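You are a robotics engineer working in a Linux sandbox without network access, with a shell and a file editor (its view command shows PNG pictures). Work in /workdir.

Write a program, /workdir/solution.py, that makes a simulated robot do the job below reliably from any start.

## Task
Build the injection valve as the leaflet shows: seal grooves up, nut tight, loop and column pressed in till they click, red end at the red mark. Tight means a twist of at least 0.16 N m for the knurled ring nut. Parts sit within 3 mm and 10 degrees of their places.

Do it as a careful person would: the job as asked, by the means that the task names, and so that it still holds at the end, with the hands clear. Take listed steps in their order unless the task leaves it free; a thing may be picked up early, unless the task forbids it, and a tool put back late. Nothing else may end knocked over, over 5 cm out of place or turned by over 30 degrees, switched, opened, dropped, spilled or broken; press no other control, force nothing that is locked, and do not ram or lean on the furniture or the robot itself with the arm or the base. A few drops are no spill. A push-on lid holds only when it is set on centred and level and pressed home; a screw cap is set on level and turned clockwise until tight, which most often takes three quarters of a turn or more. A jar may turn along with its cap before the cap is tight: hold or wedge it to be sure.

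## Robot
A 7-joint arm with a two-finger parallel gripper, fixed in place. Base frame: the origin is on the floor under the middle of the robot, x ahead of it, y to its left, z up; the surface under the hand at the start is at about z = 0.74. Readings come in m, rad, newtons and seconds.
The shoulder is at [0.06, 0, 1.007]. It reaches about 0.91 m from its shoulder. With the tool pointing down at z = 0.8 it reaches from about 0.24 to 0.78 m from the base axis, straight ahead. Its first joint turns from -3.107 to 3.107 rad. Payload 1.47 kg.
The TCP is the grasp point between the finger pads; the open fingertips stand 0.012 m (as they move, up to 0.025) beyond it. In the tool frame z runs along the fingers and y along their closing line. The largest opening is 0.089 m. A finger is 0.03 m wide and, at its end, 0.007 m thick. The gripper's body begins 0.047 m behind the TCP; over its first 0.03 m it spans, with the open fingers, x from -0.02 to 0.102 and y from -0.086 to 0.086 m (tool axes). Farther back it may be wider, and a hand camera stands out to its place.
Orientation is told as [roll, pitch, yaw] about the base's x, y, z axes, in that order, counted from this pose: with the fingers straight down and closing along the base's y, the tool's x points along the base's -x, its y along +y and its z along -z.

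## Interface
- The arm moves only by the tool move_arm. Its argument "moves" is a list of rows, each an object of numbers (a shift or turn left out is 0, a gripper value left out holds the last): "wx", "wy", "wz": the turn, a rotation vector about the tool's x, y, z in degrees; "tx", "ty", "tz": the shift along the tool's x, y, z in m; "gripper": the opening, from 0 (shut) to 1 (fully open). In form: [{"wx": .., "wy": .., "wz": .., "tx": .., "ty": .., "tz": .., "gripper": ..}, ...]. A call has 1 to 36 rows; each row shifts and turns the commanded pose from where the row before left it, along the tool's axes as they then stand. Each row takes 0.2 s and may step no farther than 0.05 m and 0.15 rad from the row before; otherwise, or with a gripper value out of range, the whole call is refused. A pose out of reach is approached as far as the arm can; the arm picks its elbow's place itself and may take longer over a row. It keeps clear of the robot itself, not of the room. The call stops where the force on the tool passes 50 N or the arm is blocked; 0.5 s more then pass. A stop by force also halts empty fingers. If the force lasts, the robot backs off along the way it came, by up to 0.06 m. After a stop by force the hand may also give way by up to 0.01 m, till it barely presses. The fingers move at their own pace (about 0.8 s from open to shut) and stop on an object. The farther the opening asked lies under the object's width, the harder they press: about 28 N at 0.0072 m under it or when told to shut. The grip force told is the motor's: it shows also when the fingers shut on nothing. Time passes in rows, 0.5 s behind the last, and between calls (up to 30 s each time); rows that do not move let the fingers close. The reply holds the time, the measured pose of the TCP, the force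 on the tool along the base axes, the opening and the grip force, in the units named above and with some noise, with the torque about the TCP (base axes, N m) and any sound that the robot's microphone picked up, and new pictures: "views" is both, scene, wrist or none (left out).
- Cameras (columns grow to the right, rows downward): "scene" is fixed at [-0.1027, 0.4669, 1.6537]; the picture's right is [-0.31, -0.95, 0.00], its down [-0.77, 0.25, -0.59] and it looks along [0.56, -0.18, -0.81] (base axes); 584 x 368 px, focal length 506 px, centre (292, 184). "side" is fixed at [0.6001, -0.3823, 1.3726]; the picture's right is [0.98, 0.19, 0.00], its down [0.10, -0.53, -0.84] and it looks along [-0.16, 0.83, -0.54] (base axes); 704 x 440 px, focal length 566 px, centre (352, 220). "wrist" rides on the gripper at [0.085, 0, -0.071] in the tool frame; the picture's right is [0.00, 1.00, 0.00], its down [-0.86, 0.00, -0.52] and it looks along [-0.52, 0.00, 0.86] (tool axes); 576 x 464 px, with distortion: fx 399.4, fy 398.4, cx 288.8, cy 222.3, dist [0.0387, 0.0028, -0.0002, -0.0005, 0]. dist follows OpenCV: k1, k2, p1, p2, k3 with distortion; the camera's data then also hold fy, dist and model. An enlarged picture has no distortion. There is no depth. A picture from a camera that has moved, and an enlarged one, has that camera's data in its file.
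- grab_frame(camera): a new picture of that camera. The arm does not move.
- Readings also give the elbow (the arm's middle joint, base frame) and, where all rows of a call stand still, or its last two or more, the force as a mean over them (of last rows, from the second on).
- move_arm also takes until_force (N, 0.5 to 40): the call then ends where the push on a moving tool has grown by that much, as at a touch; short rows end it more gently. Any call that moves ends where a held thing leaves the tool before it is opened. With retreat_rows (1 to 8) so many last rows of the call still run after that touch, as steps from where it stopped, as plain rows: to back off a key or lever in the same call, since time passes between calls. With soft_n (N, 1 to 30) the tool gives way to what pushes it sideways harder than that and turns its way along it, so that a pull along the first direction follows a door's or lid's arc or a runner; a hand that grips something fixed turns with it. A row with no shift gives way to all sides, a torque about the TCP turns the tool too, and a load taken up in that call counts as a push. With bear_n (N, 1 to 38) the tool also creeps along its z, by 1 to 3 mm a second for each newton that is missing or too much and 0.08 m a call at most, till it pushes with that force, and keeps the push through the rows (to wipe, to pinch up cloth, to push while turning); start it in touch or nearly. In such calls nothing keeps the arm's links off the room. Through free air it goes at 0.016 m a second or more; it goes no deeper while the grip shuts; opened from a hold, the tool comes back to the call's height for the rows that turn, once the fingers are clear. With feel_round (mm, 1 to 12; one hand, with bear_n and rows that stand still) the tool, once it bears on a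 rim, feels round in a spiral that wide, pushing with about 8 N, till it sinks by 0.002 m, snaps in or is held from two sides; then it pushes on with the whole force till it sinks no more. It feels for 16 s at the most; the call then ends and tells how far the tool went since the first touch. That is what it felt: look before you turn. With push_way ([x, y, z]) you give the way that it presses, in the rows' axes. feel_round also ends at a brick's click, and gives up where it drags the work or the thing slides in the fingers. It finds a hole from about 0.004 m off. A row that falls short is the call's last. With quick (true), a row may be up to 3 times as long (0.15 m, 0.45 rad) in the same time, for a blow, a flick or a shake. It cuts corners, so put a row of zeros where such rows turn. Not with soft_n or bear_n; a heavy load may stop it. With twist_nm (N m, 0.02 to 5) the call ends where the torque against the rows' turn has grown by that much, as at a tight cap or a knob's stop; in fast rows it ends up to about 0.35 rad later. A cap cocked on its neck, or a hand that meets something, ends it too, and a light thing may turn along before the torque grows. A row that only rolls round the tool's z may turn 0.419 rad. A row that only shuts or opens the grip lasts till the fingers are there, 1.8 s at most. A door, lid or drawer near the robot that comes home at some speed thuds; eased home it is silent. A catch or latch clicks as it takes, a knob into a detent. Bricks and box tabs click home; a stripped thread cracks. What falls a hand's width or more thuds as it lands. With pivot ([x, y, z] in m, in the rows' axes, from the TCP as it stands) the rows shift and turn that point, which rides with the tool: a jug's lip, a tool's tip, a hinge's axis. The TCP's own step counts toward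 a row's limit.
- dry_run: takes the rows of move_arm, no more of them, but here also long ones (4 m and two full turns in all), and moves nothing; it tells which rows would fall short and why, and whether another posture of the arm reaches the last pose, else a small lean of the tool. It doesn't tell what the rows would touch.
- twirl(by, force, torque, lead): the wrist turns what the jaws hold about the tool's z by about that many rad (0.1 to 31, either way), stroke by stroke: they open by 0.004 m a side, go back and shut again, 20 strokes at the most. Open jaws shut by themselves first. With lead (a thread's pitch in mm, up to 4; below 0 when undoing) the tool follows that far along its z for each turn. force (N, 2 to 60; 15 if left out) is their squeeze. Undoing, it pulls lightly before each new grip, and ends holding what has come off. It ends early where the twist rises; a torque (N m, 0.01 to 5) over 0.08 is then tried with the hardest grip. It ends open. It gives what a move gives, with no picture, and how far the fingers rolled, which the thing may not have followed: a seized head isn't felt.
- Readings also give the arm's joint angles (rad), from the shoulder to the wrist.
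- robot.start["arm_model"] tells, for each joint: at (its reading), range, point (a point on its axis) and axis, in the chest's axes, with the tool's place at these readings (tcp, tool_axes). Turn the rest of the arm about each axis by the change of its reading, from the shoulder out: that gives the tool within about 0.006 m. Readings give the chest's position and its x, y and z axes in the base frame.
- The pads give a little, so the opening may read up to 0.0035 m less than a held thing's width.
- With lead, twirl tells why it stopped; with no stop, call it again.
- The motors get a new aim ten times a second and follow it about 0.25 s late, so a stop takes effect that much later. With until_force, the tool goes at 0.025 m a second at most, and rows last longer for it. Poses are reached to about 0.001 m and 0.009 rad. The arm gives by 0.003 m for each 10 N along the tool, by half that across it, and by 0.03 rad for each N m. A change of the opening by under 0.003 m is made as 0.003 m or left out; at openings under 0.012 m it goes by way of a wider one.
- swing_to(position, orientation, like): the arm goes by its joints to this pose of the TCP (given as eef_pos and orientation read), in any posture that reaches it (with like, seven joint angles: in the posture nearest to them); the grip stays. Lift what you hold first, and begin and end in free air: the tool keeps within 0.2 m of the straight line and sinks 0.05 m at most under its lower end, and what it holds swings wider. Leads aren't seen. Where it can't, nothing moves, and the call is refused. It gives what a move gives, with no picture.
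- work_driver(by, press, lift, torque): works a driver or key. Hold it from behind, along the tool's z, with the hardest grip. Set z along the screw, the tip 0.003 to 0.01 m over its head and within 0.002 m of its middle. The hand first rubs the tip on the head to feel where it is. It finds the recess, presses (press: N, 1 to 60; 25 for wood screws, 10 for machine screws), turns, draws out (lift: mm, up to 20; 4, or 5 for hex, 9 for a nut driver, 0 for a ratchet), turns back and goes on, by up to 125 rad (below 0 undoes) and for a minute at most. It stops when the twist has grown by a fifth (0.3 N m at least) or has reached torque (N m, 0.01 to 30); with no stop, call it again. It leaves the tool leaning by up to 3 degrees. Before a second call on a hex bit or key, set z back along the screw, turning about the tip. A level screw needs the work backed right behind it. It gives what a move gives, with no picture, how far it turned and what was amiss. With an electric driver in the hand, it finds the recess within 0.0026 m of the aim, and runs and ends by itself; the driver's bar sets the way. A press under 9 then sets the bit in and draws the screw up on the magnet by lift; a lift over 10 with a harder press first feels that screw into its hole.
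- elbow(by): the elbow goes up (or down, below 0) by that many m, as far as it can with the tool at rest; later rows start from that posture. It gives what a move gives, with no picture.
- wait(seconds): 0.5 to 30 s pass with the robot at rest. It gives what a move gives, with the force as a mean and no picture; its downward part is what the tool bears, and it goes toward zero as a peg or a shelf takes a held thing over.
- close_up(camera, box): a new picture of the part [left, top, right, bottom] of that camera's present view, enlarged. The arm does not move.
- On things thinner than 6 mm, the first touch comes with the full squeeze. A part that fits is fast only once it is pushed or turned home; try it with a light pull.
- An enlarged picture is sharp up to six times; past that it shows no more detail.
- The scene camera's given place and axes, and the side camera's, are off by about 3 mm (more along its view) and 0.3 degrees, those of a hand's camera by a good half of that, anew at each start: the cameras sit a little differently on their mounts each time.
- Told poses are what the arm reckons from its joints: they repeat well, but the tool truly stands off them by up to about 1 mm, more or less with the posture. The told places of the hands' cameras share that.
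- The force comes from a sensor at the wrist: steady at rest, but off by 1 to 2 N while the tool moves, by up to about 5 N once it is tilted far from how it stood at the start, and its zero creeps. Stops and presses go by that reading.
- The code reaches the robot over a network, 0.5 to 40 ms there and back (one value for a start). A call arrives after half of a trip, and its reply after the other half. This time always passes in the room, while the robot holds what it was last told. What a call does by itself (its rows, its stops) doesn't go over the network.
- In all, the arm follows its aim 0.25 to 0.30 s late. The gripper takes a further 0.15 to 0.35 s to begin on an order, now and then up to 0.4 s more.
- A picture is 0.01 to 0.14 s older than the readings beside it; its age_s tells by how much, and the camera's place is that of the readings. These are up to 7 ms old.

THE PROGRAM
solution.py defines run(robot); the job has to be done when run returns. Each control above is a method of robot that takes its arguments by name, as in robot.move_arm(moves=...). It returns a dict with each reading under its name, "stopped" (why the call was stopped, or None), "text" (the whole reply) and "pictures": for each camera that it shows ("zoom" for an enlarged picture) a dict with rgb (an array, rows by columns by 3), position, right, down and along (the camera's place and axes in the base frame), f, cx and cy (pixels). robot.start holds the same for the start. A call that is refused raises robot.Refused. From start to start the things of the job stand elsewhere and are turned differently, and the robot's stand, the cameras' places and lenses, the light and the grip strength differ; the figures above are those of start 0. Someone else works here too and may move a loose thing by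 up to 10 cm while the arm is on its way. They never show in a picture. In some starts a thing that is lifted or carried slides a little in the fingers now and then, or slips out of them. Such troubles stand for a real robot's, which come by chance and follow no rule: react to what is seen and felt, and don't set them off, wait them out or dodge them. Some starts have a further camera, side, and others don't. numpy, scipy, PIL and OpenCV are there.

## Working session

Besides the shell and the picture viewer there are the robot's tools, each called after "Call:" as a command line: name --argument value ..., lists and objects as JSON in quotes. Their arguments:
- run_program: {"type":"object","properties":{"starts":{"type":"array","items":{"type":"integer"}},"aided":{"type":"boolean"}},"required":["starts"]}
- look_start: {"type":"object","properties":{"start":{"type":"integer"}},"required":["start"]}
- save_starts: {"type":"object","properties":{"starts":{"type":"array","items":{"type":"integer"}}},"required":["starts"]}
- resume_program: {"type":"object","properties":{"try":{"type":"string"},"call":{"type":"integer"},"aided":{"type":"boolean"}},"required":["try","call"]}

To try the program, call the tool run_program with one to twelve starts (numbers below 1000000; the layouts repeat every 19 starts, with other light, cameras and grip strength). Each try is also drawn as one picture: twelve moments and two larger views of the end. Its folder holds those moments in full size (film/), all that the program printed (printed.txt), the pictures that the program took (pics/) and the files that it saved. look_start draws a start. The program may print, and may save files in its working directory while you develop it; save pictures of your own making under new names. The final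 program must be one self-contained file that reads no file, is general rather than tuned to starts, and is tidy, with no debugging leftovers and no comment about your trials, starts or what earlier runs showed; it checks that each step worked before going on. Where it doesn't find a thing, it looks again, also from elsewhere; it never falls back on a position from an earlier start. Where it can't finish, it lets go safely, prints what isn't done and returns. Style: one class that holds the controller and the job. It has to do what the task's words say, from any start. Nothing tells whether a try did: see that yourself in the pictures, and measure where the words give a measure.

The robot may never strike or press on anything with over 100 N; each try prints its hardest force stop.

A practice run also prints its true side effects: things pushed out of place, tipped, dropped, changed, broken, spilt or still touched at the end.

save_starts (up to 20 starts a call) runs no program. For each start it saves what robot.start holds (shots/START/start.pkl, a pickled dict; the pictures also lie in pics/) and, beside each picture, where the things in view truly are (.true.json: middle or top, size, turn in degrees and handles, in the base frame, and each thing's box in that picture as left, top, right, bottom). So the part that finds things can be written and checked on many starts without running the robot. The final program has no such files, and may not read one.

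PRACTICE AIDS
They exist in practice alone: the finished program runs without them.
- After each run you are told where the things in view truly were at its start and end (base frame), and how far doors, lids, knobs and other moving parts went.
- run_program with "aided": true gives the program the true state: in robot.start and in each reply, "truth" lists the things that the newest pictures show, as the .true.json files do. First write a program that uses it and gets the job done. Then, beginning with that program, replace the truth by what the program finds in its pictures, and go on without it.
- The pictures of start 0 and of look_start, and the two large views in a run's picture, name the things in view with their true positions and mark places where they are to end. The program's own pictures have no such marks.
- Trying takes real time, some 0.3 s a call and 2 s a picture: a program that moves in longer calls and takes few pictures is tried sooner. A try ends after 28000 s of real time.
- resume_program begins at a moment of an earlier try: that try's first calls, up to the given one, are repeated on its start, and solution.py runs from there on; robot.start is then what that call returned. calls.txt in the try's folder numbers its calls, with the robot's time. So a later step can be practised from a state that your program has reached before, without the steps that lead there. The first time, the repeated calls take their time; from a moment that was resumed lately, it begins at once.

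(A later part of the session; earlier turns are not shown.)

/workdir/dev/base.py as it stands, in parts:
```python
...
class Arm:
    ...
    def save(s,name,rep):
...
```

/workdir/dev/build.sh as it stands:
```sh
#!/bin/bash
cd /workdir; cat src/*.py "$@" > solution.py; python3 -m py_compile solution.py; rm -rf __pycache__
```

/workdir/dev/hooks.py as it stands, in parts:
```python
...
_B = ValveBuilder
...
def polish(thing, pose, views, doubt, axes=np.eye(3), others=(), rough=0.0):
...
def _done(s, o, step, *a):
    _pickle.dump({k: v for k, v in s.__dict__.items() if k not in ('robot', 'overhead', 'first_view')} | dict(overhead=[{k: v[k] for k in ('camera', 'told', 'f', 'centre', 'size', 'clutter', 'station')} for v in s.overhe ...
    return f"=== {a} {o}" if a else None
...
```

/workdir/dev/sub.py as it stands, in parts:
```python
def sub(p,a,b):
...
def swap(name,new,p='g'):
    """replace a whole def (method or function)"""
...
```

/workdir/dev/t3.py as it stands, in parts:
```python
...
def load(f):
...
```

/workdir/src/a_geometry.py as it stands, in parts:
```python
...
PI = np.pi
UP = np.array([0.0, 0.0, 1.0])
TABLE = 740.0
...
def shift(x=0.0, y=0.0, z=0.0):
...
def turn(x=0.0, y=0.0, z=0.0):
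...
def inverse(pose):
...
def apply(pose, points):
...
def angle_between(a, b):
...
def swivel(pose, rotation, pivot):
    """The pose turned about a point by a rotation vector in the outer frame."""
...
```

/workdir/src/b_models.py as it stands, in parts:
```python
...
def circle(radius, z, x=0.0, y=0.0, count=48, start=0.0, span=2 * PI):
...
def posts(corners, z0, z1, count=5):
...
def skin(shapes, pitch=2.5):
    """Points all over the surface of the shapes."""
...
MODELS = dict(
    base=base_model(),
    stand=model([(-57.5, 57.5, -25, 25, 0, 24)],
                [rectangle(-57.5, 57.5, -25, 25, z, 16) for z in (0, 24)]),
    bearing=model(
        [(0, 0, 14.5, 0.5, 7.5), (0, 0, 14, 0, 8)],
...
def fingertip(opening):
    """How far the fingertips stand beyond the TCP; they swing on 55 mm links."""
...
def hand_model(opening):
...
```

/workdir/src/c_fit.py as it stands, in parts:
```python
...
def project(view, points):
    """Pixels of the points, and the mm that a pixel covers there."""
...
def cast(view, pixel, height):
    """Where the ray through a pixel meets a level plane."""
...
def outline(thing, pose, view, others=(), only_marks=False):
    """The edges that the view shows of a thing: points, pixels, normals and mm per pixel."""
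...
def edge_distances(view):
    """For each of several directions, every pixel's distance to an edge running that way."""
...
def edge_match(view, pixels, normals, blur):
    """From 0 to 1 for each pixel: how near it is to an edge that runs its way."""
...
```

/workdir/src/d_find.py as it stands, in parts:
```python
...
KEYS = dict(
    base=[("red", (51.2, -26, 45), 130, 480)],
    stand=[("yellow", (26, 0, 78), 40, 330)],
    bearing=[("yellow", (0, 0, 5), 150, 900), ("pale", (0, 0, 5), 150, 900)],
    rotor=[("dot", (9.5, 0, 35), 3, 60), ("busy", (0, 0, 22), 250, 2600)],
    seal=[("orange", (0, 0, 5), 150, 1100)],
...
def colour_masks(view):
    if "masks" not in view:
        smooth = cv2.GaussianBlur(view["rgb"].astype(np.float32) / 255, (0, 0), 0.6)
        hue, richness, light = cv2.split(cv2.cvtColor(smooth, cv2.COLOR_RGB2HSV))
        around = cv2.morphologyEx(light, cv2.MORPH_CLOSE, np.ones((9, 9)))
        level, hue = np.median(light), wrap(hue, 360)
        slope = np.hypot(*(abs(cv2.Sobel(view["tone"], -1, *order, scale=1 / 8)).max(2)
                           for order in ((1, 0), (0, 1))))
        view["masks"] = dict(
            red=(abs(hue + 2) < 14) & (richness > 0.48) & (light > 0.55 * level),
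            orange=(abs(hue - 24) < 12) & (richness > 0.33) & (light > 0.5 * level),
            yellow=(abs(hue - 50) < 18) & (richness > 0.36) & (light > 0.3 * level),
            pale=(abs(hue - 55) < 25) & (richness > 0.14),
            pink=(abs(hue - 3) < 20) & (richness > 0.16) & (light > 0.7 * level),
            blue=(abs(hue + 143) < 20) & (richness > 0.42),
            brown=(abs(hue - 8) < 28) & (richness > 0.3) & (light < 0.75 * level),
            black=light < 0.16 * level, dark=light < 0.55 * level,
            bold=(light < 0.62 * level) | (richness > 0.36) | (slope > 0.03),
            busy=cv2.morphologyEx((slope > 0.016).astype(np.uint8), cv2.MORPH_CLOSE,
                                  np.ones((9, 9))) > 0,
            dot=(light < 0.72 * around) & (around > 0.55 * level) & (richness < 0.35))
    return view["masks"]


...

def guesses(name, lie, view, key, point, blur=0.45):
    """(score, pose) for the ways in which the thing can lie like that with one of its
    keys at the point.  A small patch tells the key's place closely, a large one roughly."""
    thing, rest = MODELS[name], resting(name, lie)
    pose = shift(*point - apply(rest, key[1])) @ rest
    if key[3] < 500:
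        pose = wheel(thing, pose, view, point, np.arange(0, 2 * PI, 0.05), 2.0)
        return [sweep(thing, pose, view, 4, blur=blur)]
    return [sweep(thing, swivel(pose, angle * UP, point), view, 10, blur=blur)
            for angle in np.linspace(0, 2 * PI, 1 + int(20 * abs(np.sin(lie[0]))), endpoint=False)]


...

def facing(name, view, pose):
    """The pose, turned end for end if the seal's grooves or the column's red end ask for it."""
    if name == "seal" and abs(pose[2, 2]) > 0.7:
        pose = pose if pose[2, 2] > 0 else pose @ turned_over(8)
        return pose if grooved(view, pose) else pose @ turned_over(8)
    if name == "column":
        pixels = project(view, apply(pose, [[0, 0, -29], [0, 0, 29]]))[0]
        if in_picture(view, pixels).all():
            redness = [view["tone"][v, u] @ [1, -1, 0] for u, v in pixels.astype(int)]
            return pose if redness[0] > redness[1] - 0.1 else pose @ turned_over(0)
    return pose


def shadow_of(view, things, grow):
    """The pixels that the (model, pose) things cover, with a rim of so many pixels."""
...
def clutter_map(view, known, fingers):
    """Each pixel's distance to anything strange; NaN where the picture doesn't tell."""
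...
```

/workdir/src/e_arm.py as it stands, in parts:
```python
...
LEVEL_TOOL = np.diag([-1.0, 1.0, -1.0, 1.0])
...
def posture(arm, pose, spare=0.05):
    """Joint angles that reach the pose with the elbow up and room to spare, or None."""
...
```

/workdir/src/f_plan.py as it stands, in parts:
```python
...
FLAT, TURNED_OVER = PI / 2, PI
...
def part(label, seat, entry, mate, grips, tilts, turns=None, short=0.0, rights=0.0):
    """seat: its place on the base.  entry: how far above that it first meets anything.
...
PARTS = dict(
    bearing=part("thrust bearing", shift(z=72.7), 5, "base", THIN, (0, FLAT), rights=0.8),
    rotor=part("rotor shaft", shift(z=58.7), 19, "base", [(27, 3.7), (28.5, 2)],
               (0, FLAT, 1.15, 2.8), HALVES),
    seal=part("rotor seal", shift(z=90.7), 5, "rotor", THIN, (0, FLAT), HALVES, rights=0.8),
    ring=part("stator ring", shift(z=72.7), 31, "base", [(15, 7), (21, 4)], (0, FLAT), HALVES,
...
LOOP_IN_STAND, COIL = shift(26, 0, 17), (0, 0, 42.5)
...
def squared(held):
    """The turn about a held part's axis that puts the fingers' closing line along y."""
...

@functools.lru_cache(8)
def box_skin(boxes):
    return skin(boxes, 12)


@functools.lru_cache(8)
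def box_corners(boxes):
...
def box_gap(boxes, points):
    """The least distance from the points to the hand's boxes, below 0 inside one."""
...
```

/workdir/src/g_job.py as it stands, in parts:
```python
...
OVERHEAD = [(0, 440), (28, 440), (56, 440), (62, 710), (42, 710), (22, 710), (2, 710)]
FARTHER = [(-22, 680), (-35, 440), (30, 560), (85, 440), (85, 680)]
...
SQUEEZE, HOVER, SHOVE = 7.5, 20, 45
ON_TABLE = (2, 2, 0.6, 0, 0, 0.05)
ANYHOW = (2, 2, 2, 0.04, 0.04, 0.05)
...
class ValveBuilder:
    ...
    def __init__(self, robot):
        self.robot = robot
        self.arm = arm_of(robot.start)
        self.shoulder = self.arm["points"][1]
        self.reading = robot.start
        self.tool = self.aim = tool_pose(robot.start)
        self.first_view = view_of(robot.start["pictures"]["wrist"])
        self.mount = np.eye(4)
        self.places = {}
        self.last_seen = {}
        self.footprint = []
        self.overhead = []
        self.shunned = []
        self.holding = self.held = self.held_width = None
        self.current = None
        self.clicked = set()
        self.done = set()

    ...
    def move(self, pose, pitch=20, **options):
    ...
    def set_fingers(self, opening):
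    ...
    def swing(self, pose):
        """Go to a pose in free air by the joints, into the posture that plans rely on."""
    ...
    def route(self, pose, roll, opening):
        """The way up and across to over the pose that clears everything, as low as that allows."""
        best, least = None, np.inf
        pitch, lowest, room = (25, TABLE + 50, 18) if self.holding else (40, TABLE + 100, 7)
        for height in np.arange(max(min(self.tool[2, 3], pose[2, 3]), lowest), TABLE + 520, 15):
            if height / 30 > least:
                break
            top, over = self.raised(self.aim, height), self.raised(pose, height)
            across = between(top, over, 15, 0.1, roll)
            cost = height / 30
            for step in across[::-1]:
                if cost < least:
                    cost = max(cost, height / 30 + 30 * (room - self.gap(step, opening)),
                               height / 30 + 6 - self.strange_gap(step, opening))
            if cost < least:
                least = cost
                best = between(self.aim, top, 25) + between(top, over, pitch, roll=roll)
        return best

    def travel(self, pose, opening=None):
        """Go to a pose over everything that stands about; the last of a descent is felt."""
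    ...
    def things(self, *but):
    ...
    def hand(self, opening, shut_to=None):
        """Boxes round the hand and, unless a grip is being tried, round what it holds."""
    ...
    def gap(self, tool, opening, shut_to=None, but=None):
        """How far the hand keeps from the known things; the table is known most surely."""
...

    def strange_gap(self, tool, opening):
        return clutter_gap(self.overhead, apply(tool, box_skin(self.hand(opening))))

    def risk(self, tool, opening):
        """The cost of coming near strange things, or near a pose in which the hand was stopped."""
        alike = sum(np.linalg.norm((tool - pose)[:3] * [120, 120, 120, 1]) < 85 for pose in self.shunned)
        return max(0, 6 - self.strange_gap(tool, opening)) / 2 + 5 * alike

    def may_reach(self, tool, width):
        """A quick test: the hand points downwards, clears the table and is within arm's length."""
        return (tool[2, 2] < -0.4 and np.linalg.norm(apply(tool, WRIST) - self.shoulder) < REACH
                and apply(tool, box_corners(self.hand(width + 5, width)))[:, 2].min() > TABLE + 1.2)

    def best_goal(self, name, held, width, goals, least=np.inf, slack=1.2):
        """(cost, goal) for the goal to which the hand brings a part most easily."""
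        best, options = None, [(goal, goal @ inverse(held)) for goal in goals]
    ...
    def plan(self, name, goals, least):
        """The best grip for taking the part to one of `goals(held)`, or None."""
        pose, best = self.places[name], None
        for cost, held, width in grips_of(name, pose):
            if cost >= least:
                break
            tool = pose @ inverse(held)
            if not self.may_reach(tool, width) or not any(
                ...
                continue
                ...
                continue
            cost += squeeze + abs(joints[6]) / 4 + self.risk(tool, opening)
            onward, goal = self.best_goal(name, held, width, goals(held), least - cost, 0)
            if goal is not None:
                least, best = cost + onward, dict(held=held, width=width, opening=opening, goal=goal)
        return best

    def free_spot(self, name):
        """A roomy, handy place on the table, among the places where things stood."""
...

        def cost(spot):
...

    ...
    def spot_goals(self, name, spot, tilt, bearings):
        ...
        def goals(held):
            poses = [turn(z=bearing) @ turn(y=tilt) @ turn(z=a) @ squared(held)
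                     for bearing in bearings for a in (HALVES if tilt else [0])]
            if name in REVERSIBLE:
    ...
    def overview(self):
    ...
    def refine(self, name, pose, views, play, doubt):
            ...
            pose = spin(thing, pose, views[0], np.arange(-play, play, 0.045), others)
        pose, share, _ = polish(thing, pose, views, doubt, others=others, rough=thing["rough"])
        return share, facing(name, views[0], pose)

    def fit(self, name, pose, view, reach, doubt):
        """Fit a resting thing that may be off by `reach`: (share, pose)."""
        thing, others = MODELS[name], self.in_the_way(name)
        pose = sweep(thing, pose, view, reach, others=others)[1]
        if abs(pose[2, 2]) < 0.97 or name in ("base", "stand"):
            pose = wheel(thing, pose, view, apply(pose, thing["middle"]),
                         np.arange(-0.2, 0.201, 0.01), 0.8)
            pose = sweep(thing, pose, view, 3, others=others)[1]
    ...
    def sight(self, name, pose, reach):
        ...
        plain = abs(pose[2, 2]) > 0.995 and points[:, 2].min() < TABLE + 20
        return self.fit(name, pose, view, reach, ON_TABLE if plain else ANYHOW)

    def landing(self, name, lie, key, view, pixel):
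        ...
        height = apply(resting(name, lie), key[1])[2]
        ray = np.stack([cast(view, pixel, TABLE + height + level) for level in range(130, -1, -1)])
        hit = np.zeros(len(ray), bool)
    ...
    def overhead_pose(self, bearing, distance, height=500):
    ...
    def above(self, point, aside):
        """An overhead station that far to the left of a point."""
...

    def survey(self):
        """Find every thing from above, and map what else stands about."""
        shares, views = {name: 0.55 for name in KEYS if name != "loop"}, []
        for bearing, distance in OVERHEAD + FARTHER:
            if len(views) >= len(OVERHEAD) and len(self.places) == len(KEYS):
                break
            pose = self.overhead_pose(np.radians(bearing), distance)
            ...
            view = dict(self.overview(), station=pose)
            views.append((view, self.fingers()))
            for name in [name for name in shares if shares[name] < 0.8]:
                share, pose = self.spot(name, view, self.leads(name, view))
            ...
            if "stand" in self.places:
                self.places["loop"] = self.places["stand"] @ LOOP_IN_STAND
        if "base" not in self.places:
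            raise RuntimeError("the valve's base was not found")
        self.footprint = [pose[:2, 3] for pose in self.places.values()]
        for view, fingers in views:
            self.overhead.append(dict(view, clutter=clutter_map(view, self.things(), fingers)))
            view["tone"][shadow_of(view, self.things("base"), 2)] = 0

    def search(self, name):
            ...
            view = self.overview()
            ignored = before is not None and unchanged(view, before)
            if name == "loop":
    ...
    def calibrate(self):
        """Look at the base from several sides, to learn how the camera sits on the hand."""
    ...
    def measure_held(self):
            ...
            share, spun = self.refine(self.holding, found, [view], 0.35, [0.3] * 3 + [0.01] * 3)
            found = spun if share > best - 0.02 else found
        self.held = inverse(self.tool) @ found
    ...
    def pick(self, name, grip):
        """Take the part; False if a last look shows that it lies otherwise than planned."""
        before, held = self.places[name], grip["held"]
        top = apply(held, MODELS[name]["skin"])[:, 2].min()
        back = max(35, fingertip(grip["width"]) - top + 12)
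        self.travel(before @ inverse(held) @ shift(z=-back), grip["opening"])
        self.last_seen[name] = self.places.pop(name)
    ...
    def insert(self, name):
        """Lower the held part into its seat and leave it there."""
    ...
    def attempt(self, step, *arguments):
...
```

View /workdir/m.png

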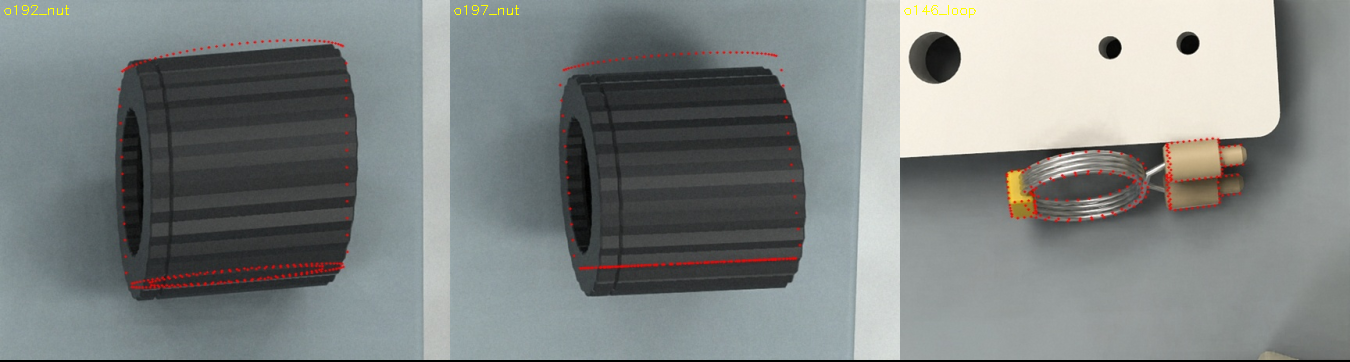

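```bash
cd /workdir && cat > dev/p_drag.py <<'E'

def _build(self):
    views = []
    for bearing, distance in OVERHEAD + [(-22, 680)]:
        pose = self.overhead_pose(np.radians(bearing), distance)
        self.swing(pose)
        trio = [self.overview()]
        for d in ((0, 50), (-45, 25)):
            self.move(pose @ shift(*d) if 0 else shift(*(pose[:3, 1] * d[1] + np.cross(pose[:3, 1], UP) * d[0])) @ pose, 40)
            trio.append(self.overview())
        views.append((trio, self.tool))
    self.survey(); self.calibrate()
    _pickle.dump((views, self.places, self.mount), open('stereo.pkl', 'wb'))
    for name, force in (('bearing', 3), ('seal', 3), ('column', 3), ('ring', 3), ('stator', 6)):
        p = self.places[name]; pts = apply(p, MODELS[name]['skin']); mid = pts.mean(0)
        out = (mid - self.places['base'][:3, 3]) * [1, 1, 0]; out /= np.linalg.norm(out)
        tool = shift(*mid[:2], pts[:, 2].max()) @ turn(z=np.arctan2(*(mid - self.shoulder)[1::-1]) + PI) @ LEVEL_TOOL @ shift(z=-fingertip(0))
        self.travel(shift(z=10) @ tool, 0); self.set_fingers(0)
        self.move(shift(z=-4) @ tool, 1, until_force=force)
        print('touch', name, self.tool[2, 3] - tool[2, 3], self.reading['ft_force'])
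        self.move(shift(*-40 * out * (1 if name == 'column' else -1)) @ self.aim, 4, bear_n=force + 1)
        print('drag', name, self.tool[:3, 3] - tool[:3, 3], self.reading['ft_force'])
        self.move(shift(z=50) @ self.aim, 10)
        del self.places[name]; self.last_seen[name] = p
        self.attempt(self.search, name)
        if name in self.places: print('moved', name, self.places[name][:3, 3] - p[:3, 3])
_B.build = _build
E
dev/build.sh dev/hooks.py dev/p_drag.py
```

```text
(no output)
```

Call:
run_program --starts '[0,10]' --aided true

```text
start 0: the program ran to its end; ended at 196 s after 155 calls; force stops 0; side effects: none; picture: runs/029_start0/film.png
truly, at the start (base frame, m): thrust bearing middle [0.411, 0.308, 0.744], turned 45.0 degrees; rotor shaft middle [0.521, 0.471, 0.759], turned -120.0 degrees; rotor seal middle [0.303, 0.606, 0.744], turned 69.0 degrees; stator ring middle [0.353, 0.367, 0.753], turned 87.0 degrees; stator middle [0.299, 0.425, 0.751], turned -48.0 degrees; waste vial middle [0.616, 0.475, 0.764], turned -150.0 degrees; knurled ring nut middle [0.501, 0.158, 0.765], turned -86.0 degrees; sample loop middle [0.472, 0.606, 0.788], turned -22.0 degrees; trap column middle [0.638, 0.266, 0.747], turned 54.0 degrees; yellow stopcock middle [0.644, 0.197, 0.775], turned -45.0 degrees; blue stopcock middle [0.675, 0.166, 0.775], turned -45.0 degrees; blue sorbent cartridge middle [0.678, 0.231, 0.777], turned -45.0 degrees
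truly, at the end (base frame, m): thrust bearing middle [0.416, 0.272, 0.744], turned 44.0 degrees; rotor shaft middle [0.521, 0.471, 0.759], turned -120.0 degrees; rotor seal middle [0.281, 0.64, 0.744], turned 69.0 degrees; stator ring middle [0.339, 0.332, 0.753], turned 88.0 degrees; stator middle [0.266, 0.411, 0.751], turned -48.0 degrees; waste vial middle [0.616, 0.475, 0.764], turned -150.0 degrees; knurled ring nut middle [0.501, 0.158, 0.765], turned -86.0 degrees; sample loop middle [0.472, 0.606, 0.788], turned -22.0 degrees; trap column middle [0.565, 0.226, 0.747], turned 53.0 degrees
touch bearing 0.16279053005780497 [0.5, -0.2, 0.0] | drag bearing [  6.24 -37.78   0.26] [0.0, 1.2, 3.5] | moved bearing [  2.51 -36.54   0.32] | touch seal -0.373523079899428 [0.8, -0.4, 0.4] | drag seal [-21.43  33.71  -0.57] [1.0, -1.2, 3.8] | moved seal [-22.44  30.72  -0.38] | touch column -3.6523834324150357 [0.7, -0.1, -0.2] | drag column [-29.71  26.01 -15.75] [1.6, -2.5, 4.7] | moved column [-74.19 -42.12  -1.45] | touch ring -0.7846450328332821 [0.2, -0.6, 0.4] | drag ring [-14.   -36.23  -0.98] [0.6, 0.2, 4.4] | moved ring [-15.96 -37.63   0.36] | touch stator -0.7863068488115914 [0.2, -0.3, 0.6] | drag stator [-32.25 -15.05  -0.89] [3.1, 1.0, 7.6] | moved stator [-34.81 -16.59  -1.18]

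start 10: the program crashed; ended at 149 s after 139 calls; force stops 1, the hardest at 50 N; side effects: none; picture: runs/029_start10/film.png
truly, at the start (base frame, m): thrust bearing middle [0.603, -0.061, 0.744], turned -65.0 degrees; rotor shaft middle [0.738, 0.115, 0.759], turned -162.0 degrees; rotor seal middle [0.413, 0.239, 0.744], turned 150.0 degrees; stator ring middle [0.815, 0.321, 0.753], turned -18.0 degrees; stator middle [0.683, -0.153, 0.751], turned -88.0 degrees; waste vial middle [0.686, 0.161, 0.764], turned 25.0 degrees; knurled ring nut middle [0.48, -0.143, 0.765], turned 95.0 degrees; sample loop middle [0.638, 0.243, 0.788], turned -111.0 degrees; trap column middle [0.485, -0.02, 0.747], turned 112.0 degrees; blue stopcock middle [0.544, -0.26, 0.775], turned -90.0 degrees; red stopcock middle [0.544, -0.304, 0.775], turned -90.0 degrees; yellow stopcock middle [0.544, -0.216, 0.775], turned -90.0 degrees; yellow sorbent cartridge middle [0.593, -0.26, 0.777], turned -90.0 degrees; red sorbent cartridge middle [0.593, -0.304, 0.777], turned -90.0 degrees; blue sorbent cartridge middle [0.593, -0.216, 0.777], turned -90.0 degrees; red fraction tube middle [0.637, -0.26, 0.789], turned -90.0 degrees
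truly, at the end (base frame, m): thrust bearing middle [0.61, -0.095, 0.744], turned -65.0 degrees; rotor shaft middle [0.738, 0.115, 0.759], turned -162.0 degrees; rotor seal middle [0.379, 0.258, 0.744], turned 150.0 degrees; stator ring middle [0.815, 0.321, 0.753], turned -18.0 degrees; stator middle [0.683, -0.153, 0.751], turned -88.0 degrees; waste vial middle [0.686, 0.161, 0.764], turned 25.0 degrees; knurled ring nut middle [0.48, -0.143, 0.765], turned 95.0 degrees; sample loop middle [0.638, 0.243, 0.788], turned -111.0 degrees; trap column middle [0.487, -0.017, 0.747], turned 113.0 degrees; yellow stopcock middle [0.544, -0.216, 0.775], turned -90.0 degrees; blue stopcock middle [0.544, -0.26, 0.775], turned -90.0 degrees; blue sorbent cartridge middle [0.593, -0.216, 0.777], turned -90.0 degrees; red stopcock middle [0.544, -0.304, 0.775], turned -90.0 degrees; yellow sorbent cartridge middle [0.593, -0.26, 0.777], turned -90.0 degrees; blue fraction tube middle [0.637, -0.216, 0.789], turned -90.0 degrees; red sorbent cartridge middle [0.593, -0.304, 0.777], turned -90.0 degrees
Traceback (most recent call last):
  File "solution.py", line 1817, in run
    try: _run(_Spy(robot))
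         ~~~~^^^^^^^^^^^^^
  File "solution.py", line 1731, in run
    ValveBuilder(robot).build()
    ~~~~~~~~~~~~~~~~~~~~~~~~~^^
  File "solution.py", line 1837, in _build
    self.travel(shift(z=10) @ tool, 0); self.set_fingers(0)
    ~~~~~~~~~~~^^^^^^^^^^^^^^^^^^^^^^^
  File "solution.py", line 1023, in travel
    raise RuntimeError("a pose is out of reach")
RuntimeError: a pose is out of reach
```

```bash
cd /workdir && grep -n "50 N\|stopped" runs/029_start10/log.txt | grep -v FORCE | cut -c1-200 | head -3; cat > /tmp/t9.py <<'E'
import sys; sys.path.insert(0,'/workdir/dev')
from lib import *
def relief(views, blind):
    view=views[0]; size=tuple(view["size"].tolist()); eye=view["camera"][2,3]
    corners=np.array([[0,0],[1,0],[1,1],[0,1]])*view["size"]
    heights=eye-1/np.linspace(1/(eye-TABLE+900),1/(eye-TABLE-280),130)
    costs=[]
    for height in heights:
        cost=0
        for other in views[1:]:
            were=project(other,np.stack([cast(view,c,height) for c in corners]))[0]
            warp=cv2.getPerspectiveTransform(*((p-0.5).astype(np.float32) for p in (were,corners)))
            seen=cv2.warpPerspective(other["fine"],warp,size,borderValue=(1,1,1))
            cost=cost+cv2.blur(cv2.absdiff(seen,view["fine"]).sum(2),(W,W))
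        costs.append(cost)
    costs=np.stack(costs); best=costs.argmin(0); least=costs.min(0)
    costs[abs(np.arange(len(heights))[:,None,None]-best)<4]=9
    sure=(costs.min(0)>K*least+C)&~blind
    v,u=np.nonzero(sure)
    ray=np.c_[(np.c_[u,v]+0.5-view["centre"])/view["f"],np.ones(len(u))]@view["camera"][:3,:3].T
    pts=view["camera"][:3,3]+ray*((heights[best[v,u]]-eye)/ray[:,2])[:,None]
    return pts,np.where(sure,heights[best]-TABLE,np.nan)
W,K,C=7,1.5,0.01
out=[]
for run in sys.argv[1:]:
    views,places,mount=pickle.load(open(f'runs/{run}/stereo.pkl','rb'))
    allp=[];t=time.time()
    for trio,tool in views:
        for v in trio:
            v['camera']=v['told']@mount; v['fine']=v['tone']-cv2.blur(v['tone'],(9,9))
        blind=shadow_of(trio[-1],[(hand_model(88.9),tool)],8)
        p,h=relief(trio,blind); allp.append(p)
        if len(allp)==1: h0,rgb=h,trio[0]['rgb']
    print(time.time()-t)
    p=np.vstack(allp); p=p[(p[:,2]>TABLE+8)]
    H=np.zeros((400,500)); i=((1100-p[:,0])/2.5).astype(int); j=((800-p[:,1])/2.5).astype(int); ok=(i>=0)&(i<400)&(j>=0)&(j<500)
    np.maximum.at(H,(i[ok],j[ok]),p[ok,2]-TABLE)
    col=lambda H:np.where((H>0)[...,None],cv2.applyColorMap(np.clip(np.nan_to_num(H)*255/150,0,255).astype(np.uint8),cv2.COLORMAP_JET),0).astype(np.uint8)
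    r=lambda i:cv2.resize(i,(int(i.shape[1]*400/i.shape[0]),400),interpolation=cv2.INTER_NEAREST)
    out.append(np.hstack([r(rgb[...,::-1]),r(col(h0+3)),col(H)]))
cv2.imwrite('m.png',np.vstack(out))
E
python3 /tmp/t9.py 029_start0 029_start10
```

```text
89:[140]  F[-0.7 -0.6  1.6] T[0.02, -0.01, 0.0] w0.0 tool [488.5 -16.3 776.2] y-2.8 t0.2 :: stopped in row 3: the force on the tool passed its limit at 50 N (the readings are from after the stop)
15.913756132125854
15.831263542175293
```

View /workdir/m.png

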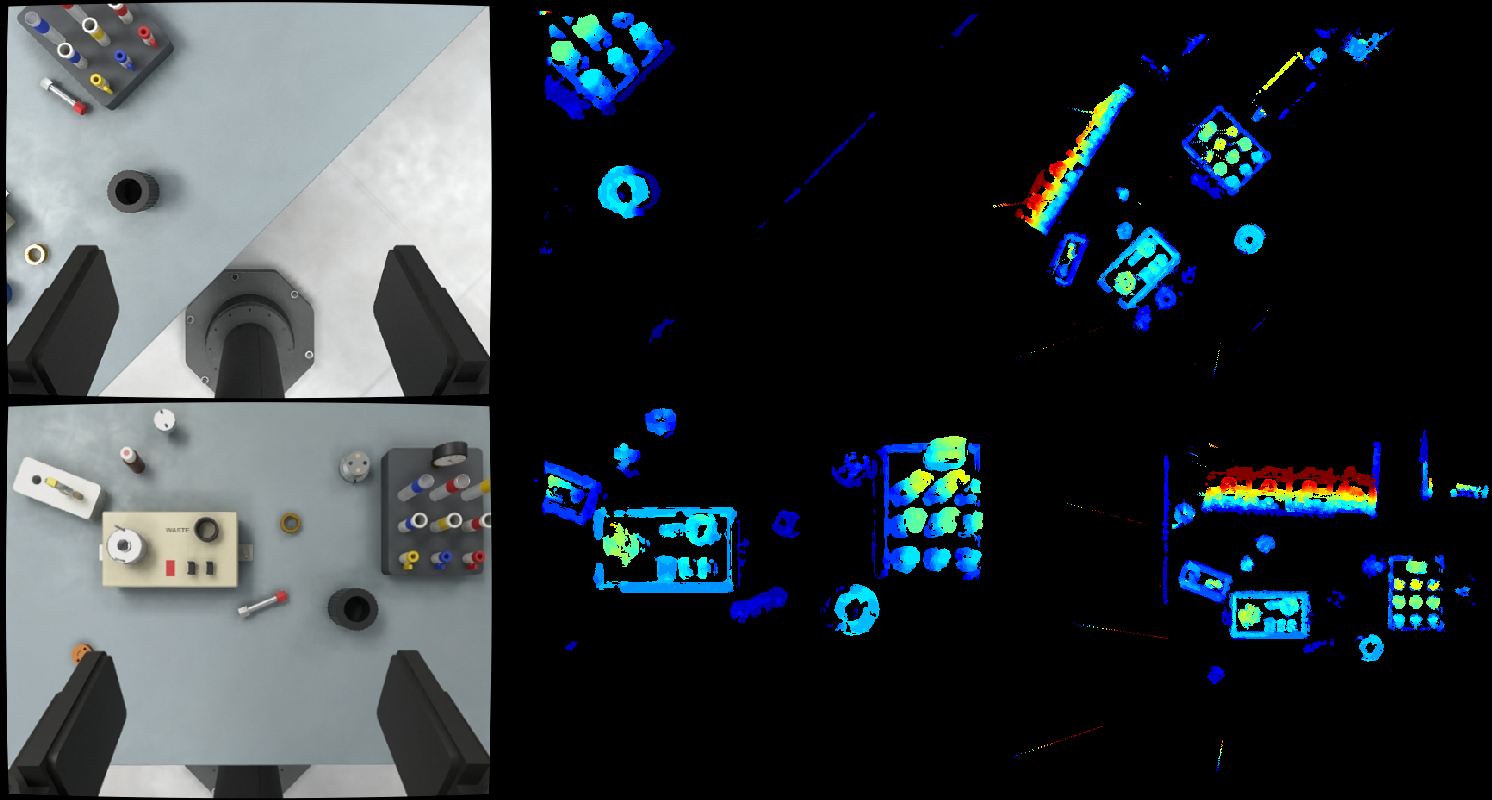

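```bash
cd /workdir && cat > /tmp/e9.py <<'E'
import sys; sys.path.insert(0,'/workdir/dev')
from sub import *
# ---- height map
swap('clutter_gap','','d')
swap('clutter_map','''
def relief(view, others, blind):
    """The points on a view's edges, each at the height for which the other views agree with it."""
    def unlikeness(other, depth):
        change = view["tone"] - overlay(view, other, eye[2] - depth)
        return cv2.blur(abs(change - cv2.blur(change, (9, 9))).sum(2), (7, 7))[v, u]

    eye, nearness = view["camera"][:3, 3], np.linspace(1 / 1400, 1 / 220, 140)
    blind[:20] = blind[-20:] = blind[:, :24] = blind[:, -24:] = True
    v, u = np.nonzero((edge_distances(view).min(0) == 0) & ~blind)
    costs = np.array([sum(unlikeness(other, 1 / near) for other in others) for near in nearness])
    steps, best = np.arange(len(nearness)), costs[1:-1].argmin(0) + 1
    before, least, after = (costs[best + k, np.arange(len(u))] for k in (-1, 0, 1))
    sure = np.where(abs(steps[:, None] - best) < 4, np.inf, costs).min(0) > 1.35 * least + 0.01
    best = best + (before - after) / (2 * np.maximum(before, after) - 2 * least + 1e-9)
    return cast(view, np.c_[u, v] + 0.5, eye[2] - 1 / np.interp(best, steps, nearness))[sure]


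def pillars(points):
    """Points that fill the room under those of the points that stand up from the table."""
    points = points[points[:, 2] > TABLE + 12]
    points = points[cKDTree(points).query_ball_point(points, 5, return_length=True) > 4]
    points = points[np.argsort(-points[:, 2])]
    tops = points[np.unique(points[:, :2] // 4, axis=0, return_index=True)[1]]
    points = np.vstack([tops - drop * UP for drop in range(0, 300, 18)])
    return points[points[:, 2] > TABLE]
''','d')
swap('cast','''
def cast(view, pixels, heights):
    """Where the rays through the pixels meet level planes."""
    rays = (pixels - view["centre"]) / view["f"] @ view["camera"][:3, :2].T + view["camera"][:3, 2]
    eye = view["camera"][:3, 3]
    return eye + rays * ((heights - eye[2]) / np.minimum(rays[..., 2], -1e-3))[..., None]
''','c')
swap('unchanged','''
def overlay(view, other, height):
    """The other view's tones as this view would show them, if all were flat at that height."""
    corners = np.array([[0, 0], [1, 0], [1, 1], [0, 1]]) * view["size"]
    there = project(other, cast(view, corners, height))[0]
    warp = cv2.getPerspectiveTransform(*((p - 0.5).astype(np.float32) for p in (there, corners)))
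    return cv2.warpPerspective(other["tone"], warp, tuple(view["size"].tolist()))


def unchanged(view, before):
    """The pixels that look as they did in an earlier view from about the same place."""
    old = overlay(view, before, TABLE)
    low, high = (f(old, np.ones((3, 3))) for f in (cv2.erode, cv2.dilate))
    changed = (np.maximum(low - view["tone"], view["tone"] - high).max(2) > 0.045).astype(np.uint8)
    changed = cv2.morphologyEx(changed, cv2.MORPH_OPEN, np.ones((2, 2)))
    return cv2.dilate(changed, np.ones((11, 11))) == 0
''','d')
sub('d','''            bold=(light < 0.62 * level) | (richness > 0.36) | (slope > 0.03),
''','')
sub('f','''@functools.lru_cache(8)
def box_skin(boxes):
    return skin(boxes, 12)


''','')
sub('g','''np.stack([cast(view, pixel, TABLE + height + level) for level in range(130, -1, -1)])''','''cast(view, pixel, TABLE + height + np.arange(130, -1, -1))''')
sub('g','''        self.overhead = []
''','''        self.overhead = []
        self.strange = np.zeros((0, 3))
''')
swap('strange_gap','''
    def strange_gap(self, tool, opening):
        return box_gap(self.hand(opening), apply(inverse(tool), self.strange))
''')
swap('risk','''
    def risk(self, tool, opening):
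        """The cost of coming near strange things, or near a pose in which the hand was stopped."""
        unlike = [np.linalg.norm((tool - pose)[:3] * [120, 120, 120, 1]) for pose in self.shunned]
        return (max(0, 8 - self.strange_gap(tool, opening)) ** 2 / 10
                + sum(max(0, 11 - distance / 10) for distance in unlike))

    def is_open(self, tool, opening, name):
        """Whether the hand can pass through this pose on its way to or from a part."""
        return (posture(self.arm, tool) is not None and self.gap(tool, opening, opening, name) > 1
                and self.strange_gap(tool, opening) > -3)
''')
sub('g','height / 30 + 6 - self.strange_gap(step, opening))','height / 30 + room + 3 - self.strange_gap(step, opening))')
sub('g','''                if cost < least:
                    least, best = cost, goal
''','''                if cost < least and all(self.is_open(pose, width + 5, name)
                                        for pose in (shift(z=70) @ tool, tool @ shift(z=-40))):
                    least, best = cost, goal
''')
sub('g','''            cost += squeeze + abs(joints[6]) / 4 + self.risk(tool, opening)
            onward, goal = self.best_goal(name, held, width, goals(held), least - cost, 0)
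            if goal is not None:
                least, best = cost + onward, dict(held=held, width=width, opening=opening, goal=goal)
''','''            cost += squeeze + abs(joints[6]) / 4 + self.risk(tool, opening)
            onward, goal = self.best_goal(name, held, width, goals(held), least - cost, 0)
            back = max(35, fingertip(width) - apply(held, MODELS[name]["skin"])[:, 2].min() + 12)
            if goal is not None and self.is_open(tool @ shift(z=-back), opening, name):
                least = cost + onward
                best = dict(held=held, width=width, opening=opening, back=back, goal=goal)
''')
sub('g','''        before, held = self.places[name], grip["held"]
        top = apply(held, MODELS[name]["skin"])[:, 2].min()
        back = max(35, fingertip(grip["width"]) - top + 12)
''','''        before, held, back = self.places[name], grip["held"], grip["back"]
''')
swap('free_spot','''
    def surroundings(self, name):
        """Points on everything but the part."""
        return np.vstack([self.strange] + [apply(pose, thing["skin"])
                                           for thing, pose in self.things(name)])

    def free_spot(self, name):
        """A roomy, handy place on the table, among the places where things stood."""
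        start = (self.tool if self.holding else self.places[name])[:2, 3]
        others = cKDTree(self.surroundings(name)[:, :2])

        def cost(spot):
            return (3 * max(0, 90 - others.query(spot)[0]) + 0.25 * np.linalg.norm(spot - start)
                    + abs(np.linalg.norm(spot - self.shoulder[:2]) - 480))

        return min((a + k * (b - a) for a, b in itertools.combinations(self.footprint, 2)
                    for k in np.linspace(0, 1, 7)), key=cost)
''')
sub('g','''            poses = [turn(z=bearing) @ turn(y=tilt) @ turn(z=a) @ squared(held)
''','''            level = turn(z=PI / 2) if name == "loop" else squared(held)
            poses = [turn(z=bearing) @ turn(y=tilt) @ turn(z=a) @ level
''')
sub('g','''        shares, views = {name: 0.55 for name in KEYS if name != "loop"}, []
        for bearing, distance in OVERHEAD + FARTHER:
            if len(views) >= len(OVERHEAD) and len(self.places) == len(KEYS):
''','''        shares, sights = {name: 0.55 for name in KEYS if name != "loop"}, []
        for bearing, distance in OVERHEAD + FARTHER:
            if len(sights) >= len(OVERHEAD) and len(self.places) == len(KEYS):
''')
sub('g','''            views.append((view, self.fingers()))
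''','')
sub('g','''                self.places["loop"] = self.places["stand"] @ LOOP_IN_STAND
        if "base"''','''                self.places["loop"] = self.places["stand"] @ LOOP_IN_STAND
            sights.append((view, self.fingers(), list(self.views_beside())))
        if "base"''')
sub('g','''        for view, fingers in views:
            self.overhead.append(dict(view, clutter=clutter_map(view, self.things(), fingers)))
            view["tone"][shadow_of(view, self.things("base"), 2)] = 0
''','''        self.strange = pillars(np.vstack([
            relief(view, beside, shadow_of(view, self.things() + fingers, 6))
            for view, fingers, beside in sights]))
        for view, _, _ in sights:
            view["tone"][shadow_of(view, self.things("base"), 2)] = 0
            self.overhead.append(view)
''')
sub('g','''    def survey(self):''','''    def views_beside(self):
        """Views from two places near this one, by which to tell heights."""
        pose = self.aim
        left = pose[:3, 1]
        for step in (65 * left, 30 * left + 58 * np.cross(UP, left)):
            self.move(shift(*step) @ pose, 40)
            yield self.overview()

    def survey(self):''')
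# ---- snapping to the table, the nut's knurl
sub('d','''def guesses(name''','''def levelled(name, pose):
    """The nearest pose in which a part lies as it does on a level top."""
    axis = pose[:3, 1 if name == "loop" else 2]
    tilt, hinge = angle_between(axis, UP), np.cross(UP, axis)
    usual = min((0, FLAT, PI, *PARTS[name]["tilts"]), key=lambda usual: abs(usual - tilt))
    pose = swivel(pose, (usual - tilt) * hinge / max(np.linalg.norm(hinge), 1e-9),
                  apply(pose, MODELS[name]["middle"]))
    height = apply(pose, MODELS[name]["skin"])[:, 2].min() - TABLE
    return shift(z=-height) @ pose if height < 5 else pose


def guesses(name''')
sub('d','''def facing(name''','''def knurl_agrees(view, pose):
    """Whether the lines on the side of a nut run along the axis that it has in this pose."""
    side = dict(MODELS["nut"], marks=posts(circle(27.6, 0)[:, :2], 10, 40))
    _, pixels, normals, scale = outline(side, pose, view, only_marks=True)
    along, across = (edge_match(view, pixels, ways, 1.5 / scale).sum()
                     for ways in (normals, normals[:, ::-1] * [1, -1]))
    return along >= across


def facing(name''')
sub('g','''        pose, share, _ = polish(thing, pose, views, doubt, others=others, rough=thing["rough"])
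        return share, facing(name, views[0], pose)
''','''        pose, share, _ = polish(thing, pose, views, doubt, others=others, rough=thing["rough"])
        if doubt is ANYHOW:
            level, score, _ = polish(thing, levelled(name, pose), views, ON_TABLE, others=others,
                                     rough=thing["rough"])
            if score > share - 0.06:
                share, pose = score, level
        if name == "nut" and abs(pose[2, 2]) < 0.7 and not knurl_agrees(views[0], pose):
            share /= 2
        return share, facing(name, views[0], pose)
''')
sub('g','''        return self.fit(name, pose, view, reach, ON_TABLE if plain else ANYHOW)''','''        return self.fit(name, pose, view, reach, ON_TABLE if plain else ANYHOW)''')
sub('g','''            found = spun if share > best - 0.02 else found''','''            found = spun if share > best + (0.05 if self.holding == "loop" else -0.02) else found''')
swap('shove','''
    def shoves(self, name):
        """(cost, tool pose, way, whether it drags) for moving a part into the open with the
        shut fingertips: by a push at its foot or its top, or by a drag from above."""
        points = apply(self.places[name], MODELS[name]["skin"][::3])
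        middle, low, high = points.mean(0), points[:, 2].min(), points[:, 2].max()
        top = points[points[:, 2] > high - 1.5].mean(0)
        others, goal = cKDTree(self.surroundings(name)), self.free_spot(name)
        hinge = np.cross(middle - self.shoulder, UP)
        for bearing in np.arange(16) * PI / 8:
            ahead = np.array([np.cos(bearing), np.sin(bearing), 0])
            way, left = SHOVE * ahead, np.cross(UP, ahead)
            room = [others.query(points + k * way + 2 * UP)[0].min() for k in (0.3, 0.6, 1)]
            cost = (np.linalg.norm((middle + way)[:2] - goal) / 30
                    - min(room[0], 3) - min(room[1], 3) - min(room[2], 30) / 6)
            places = [(0, middle, low + 2.5), (1.5, middle + 7 * left, low + 2.5),
                      (1.5, middle - 7 * left, low + 2.5), (2, top, high - 5), (3, top, high)]
            for (extra, point, height), lean, yaw in itertools.product(places, (0, 0.3, 0.6),
                                                                       np.arange(8) * PI / 4):
                tool = turn(*lean * hinge / np.linalg.norm(hinge)) @ turn(z=yaw) @ LEVEL_TOOL
                height -= apply(tool, box_corners(self.hand(0)))[:, 2].min()
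                tool = shift(*(point - fingertip(0) * tool[:3, 2])[:2], height) @ tool
                yield cost + extra + 4 * lean, tool, way, extra == 3

    def shove(self, name):
        """Move a part that can't be gripped where it lies."""
        points = apply(self.places[name], MODELS[name]["skin"][::3])
        for _, tool, way, drags in sorted(self.shoves(name), key=first):
            while not drags and box_gap(self.hand(0), apply(inverse(tool), points)) < 3:
                tool = shift(*-way / SHOVE) @ tool
            if all(self.is_open(pose, 0, name) and self.risk(pose, 0) < 5
                   for pose in (tool, shift(*way / 2) @ tool, shift(*way) @ tool)):
                self.travel(shift(z=6) @ tool, 0)
                self.last_seen[name] = self.places.pop(name)
                self.move(shift(z=-3 * drags) @ tool, 1, until_force=3)
                self.move(shift(*way - 1.2 * drags * UP) @ self.aim, 3, until_force=4 + 5 * drags)
                self.move(shift(*-0.1 * way * (not drags) + 60 * UP) @ self.aim, 10)
                return
        self.last_seen[name] = self.places.pop(name)
        raise RuntimeError("there is no way to get at it")
''')
p='/workdir/dev/hooks.py'; s=open(p).read()
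s=s.replace("'size', 'clutter', 'station'","'size', 'station'")
open(p,'w').write(s)
E
cp -r src /tmp/src_bak9; python3 /tmp/e9.py && dev/build.sh && cat dev/lib.py | head -12; cat > /tmp/t9.py <<'E'
import sys; sys.path.insert(0,'/workdir/dev')
from lib import *
out=[]
for run in sys.argv[1:]:
    views,places,mount=pickle.load(open(f'runs/{run}/stereo.pkl','rb'))
    t=time.time()
    for trio,tool in views:
        for v in trio: v['camera']=v['told']
    fing=lambda trio,tool:[(hand_model(88.9),trio[0]['told']@inverse(trio[-1]['told'])@tool)]
    p=pillars(np.vstack([relief(trio[0],trio[1:],shadow_of(trio[0],[(MODELS[k],q) for k,q in places.items()]+fing(trio,tool),6)) for trio,tool in views]))
    print(time.time()-t,len(p)); np.save(f'/tmp/{run}.npy',p)
    H=np.zeros((250,312)); i=((1100-p[:,0])/4).astype(int); j=((800-p[:,1])/4).astype(int); ok=(i>=0)&(i<250)&(j>=0)&(j<312)
    np.maximum.at(H,(i[ok],j[ok]),p[ok,2]-TABLE)
    im=np.where((H>0)[...,None],cv2.applyColorMap(np.clip(H*255/150,0,255).astype(np.uint8),cv2.COLORMAP_JET),0).astype(np.uint8)
    for k,q in places.items(): cv2.circle(im,(int((800-q[1,3])/4),int((1100-q[0,3])/4)),1,(255,255,255),-1)
    out.append(cv2.resize(im,None,fx=2,fy=2,interpolation=cv2.INTER_NEAREST))
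    if '0' ==run[-1] and run[-2]=='t':
        for c in ((710,262),(740,231),(678,231),(644,197)): print(c,np.percentile(p[np.hypot(*(p[:,:2]-c).T)<10,2],[90,100]).round())
cv2.imwrite('m.png',np.hstack(out))
E
python3 /tmp/t9.py 029_start0 029_start10
```

```text
import sys,glob,pickle,json,time,os
sys.path.insert(0,'/workdir/dev')
from mosaic import mosaic
exec(''.join(open(f).read() for f in sorted(glob.glob('/workdir/src/*.py'))))
def loadv(f,mount=np.eye(4)):
    if f.endswith('.png'):
        p=json.load(open(f[:-4]+'.json')); p['rgb']=cv2.imread(f)[:,:,::-1]; return view_of(p,mount)
    return view_of(list(pickle.load(open(f,'rb'))['pictures'].values())[0],mount)
def overlay(view,things,S=1,others=()):
    im=cv2.resize(view['rgb'][:,:,::-1],None,fx=S,fy=S)
    for th,pose in things:
        for u,v in outline(th,pose,view,others)[1]: cv2.circle(im,(int((u*S-.5)*16),int((v*S-.5)*16)),16,(0,0,255),-1,cv2.LINE_AA,4)Traceback (most recent call last):
  File "/tmp/t9.py", line 10, in <module>
    p=pillars(np.vstack([relief(trio[0],trio[1:],shadow_of(trio[0],[(MODELS[k],q) for k,q in places.items()]+fing(trio,tool),6)) for trio,tool in views]))
                         ~~~~~~^^^^^^^^^^^^^^^^^^^^^^^^^^^^^^^^^^^^^^^^^^^^^^^^^^^^^^^^^^^^^^^^^^^^^^^^^^^^^^^^^^^^^^^^^^^^^^^^^
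  File "<string>", line 695, in relief
  File "<string>", line 695, in <genexpr>
  File "<string>", line 689, in unlikeness
  File "/workdir/dev/lib.py", line 10, in overlay
    im=cv2.resize(view['rgb'][:,:,::-1],None,fx=S,fy=S)
cv2.error: OpenCV(4.12.0) /io/opencv/modules/imgproc/src/resize.cpp:4211: error: (-215:Assertion failed) inv_scale_x > 0 in function 'resize'
```

View /workdir/m.png

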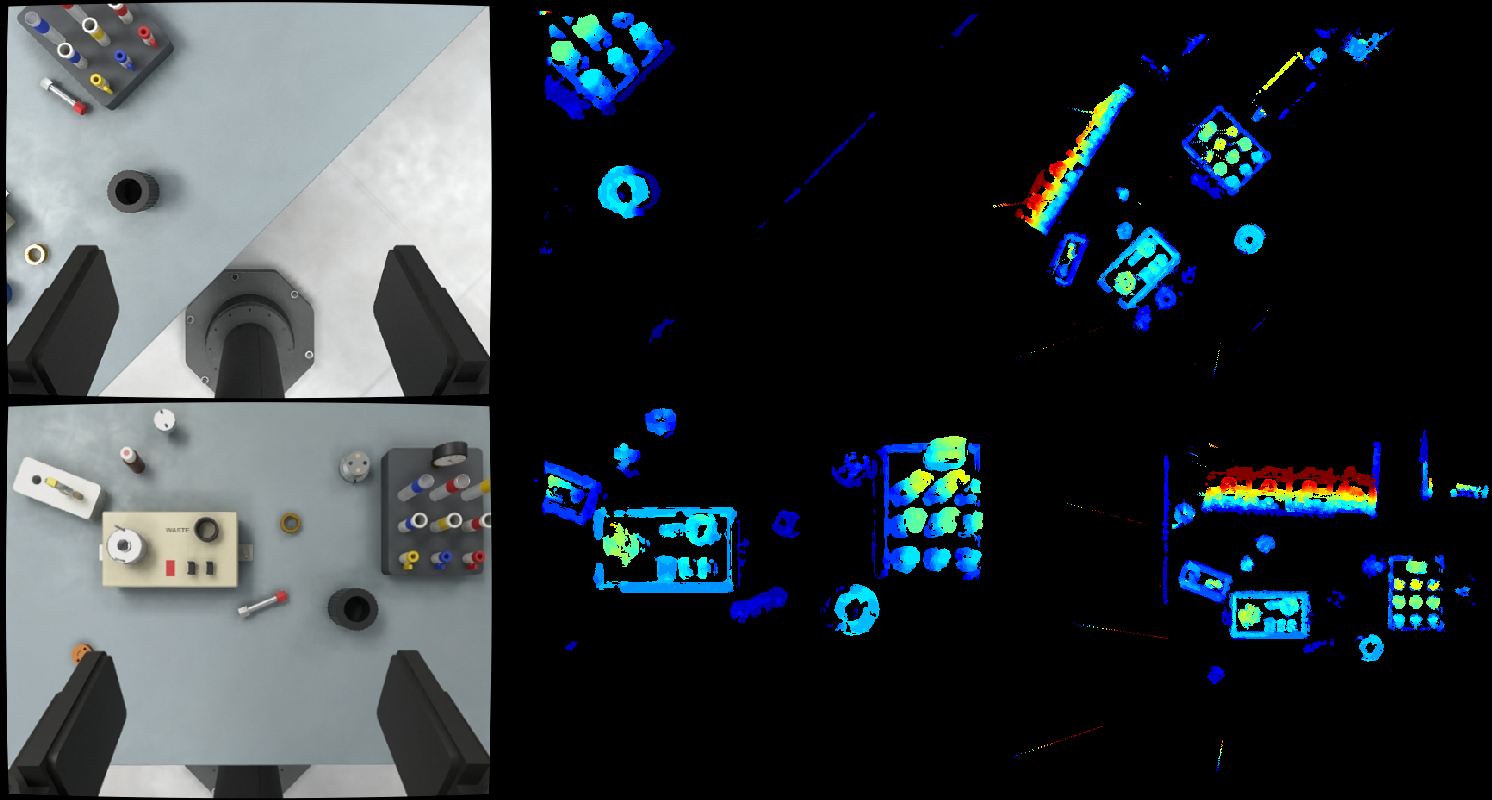

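```bash
cd /workdir && sed -i 's/overlay(/flattened(/' src/d_find.py && python3 /tmp/t9.py 029_start0 029_start10
```

```text
17.629475116729736 9046
(710, 262) [825. 837.]
(740, 231) [827. 831.]
(678, 231) [811. 814.]
(644, 197) [793. 794.]
17.199421405792236 12536
```

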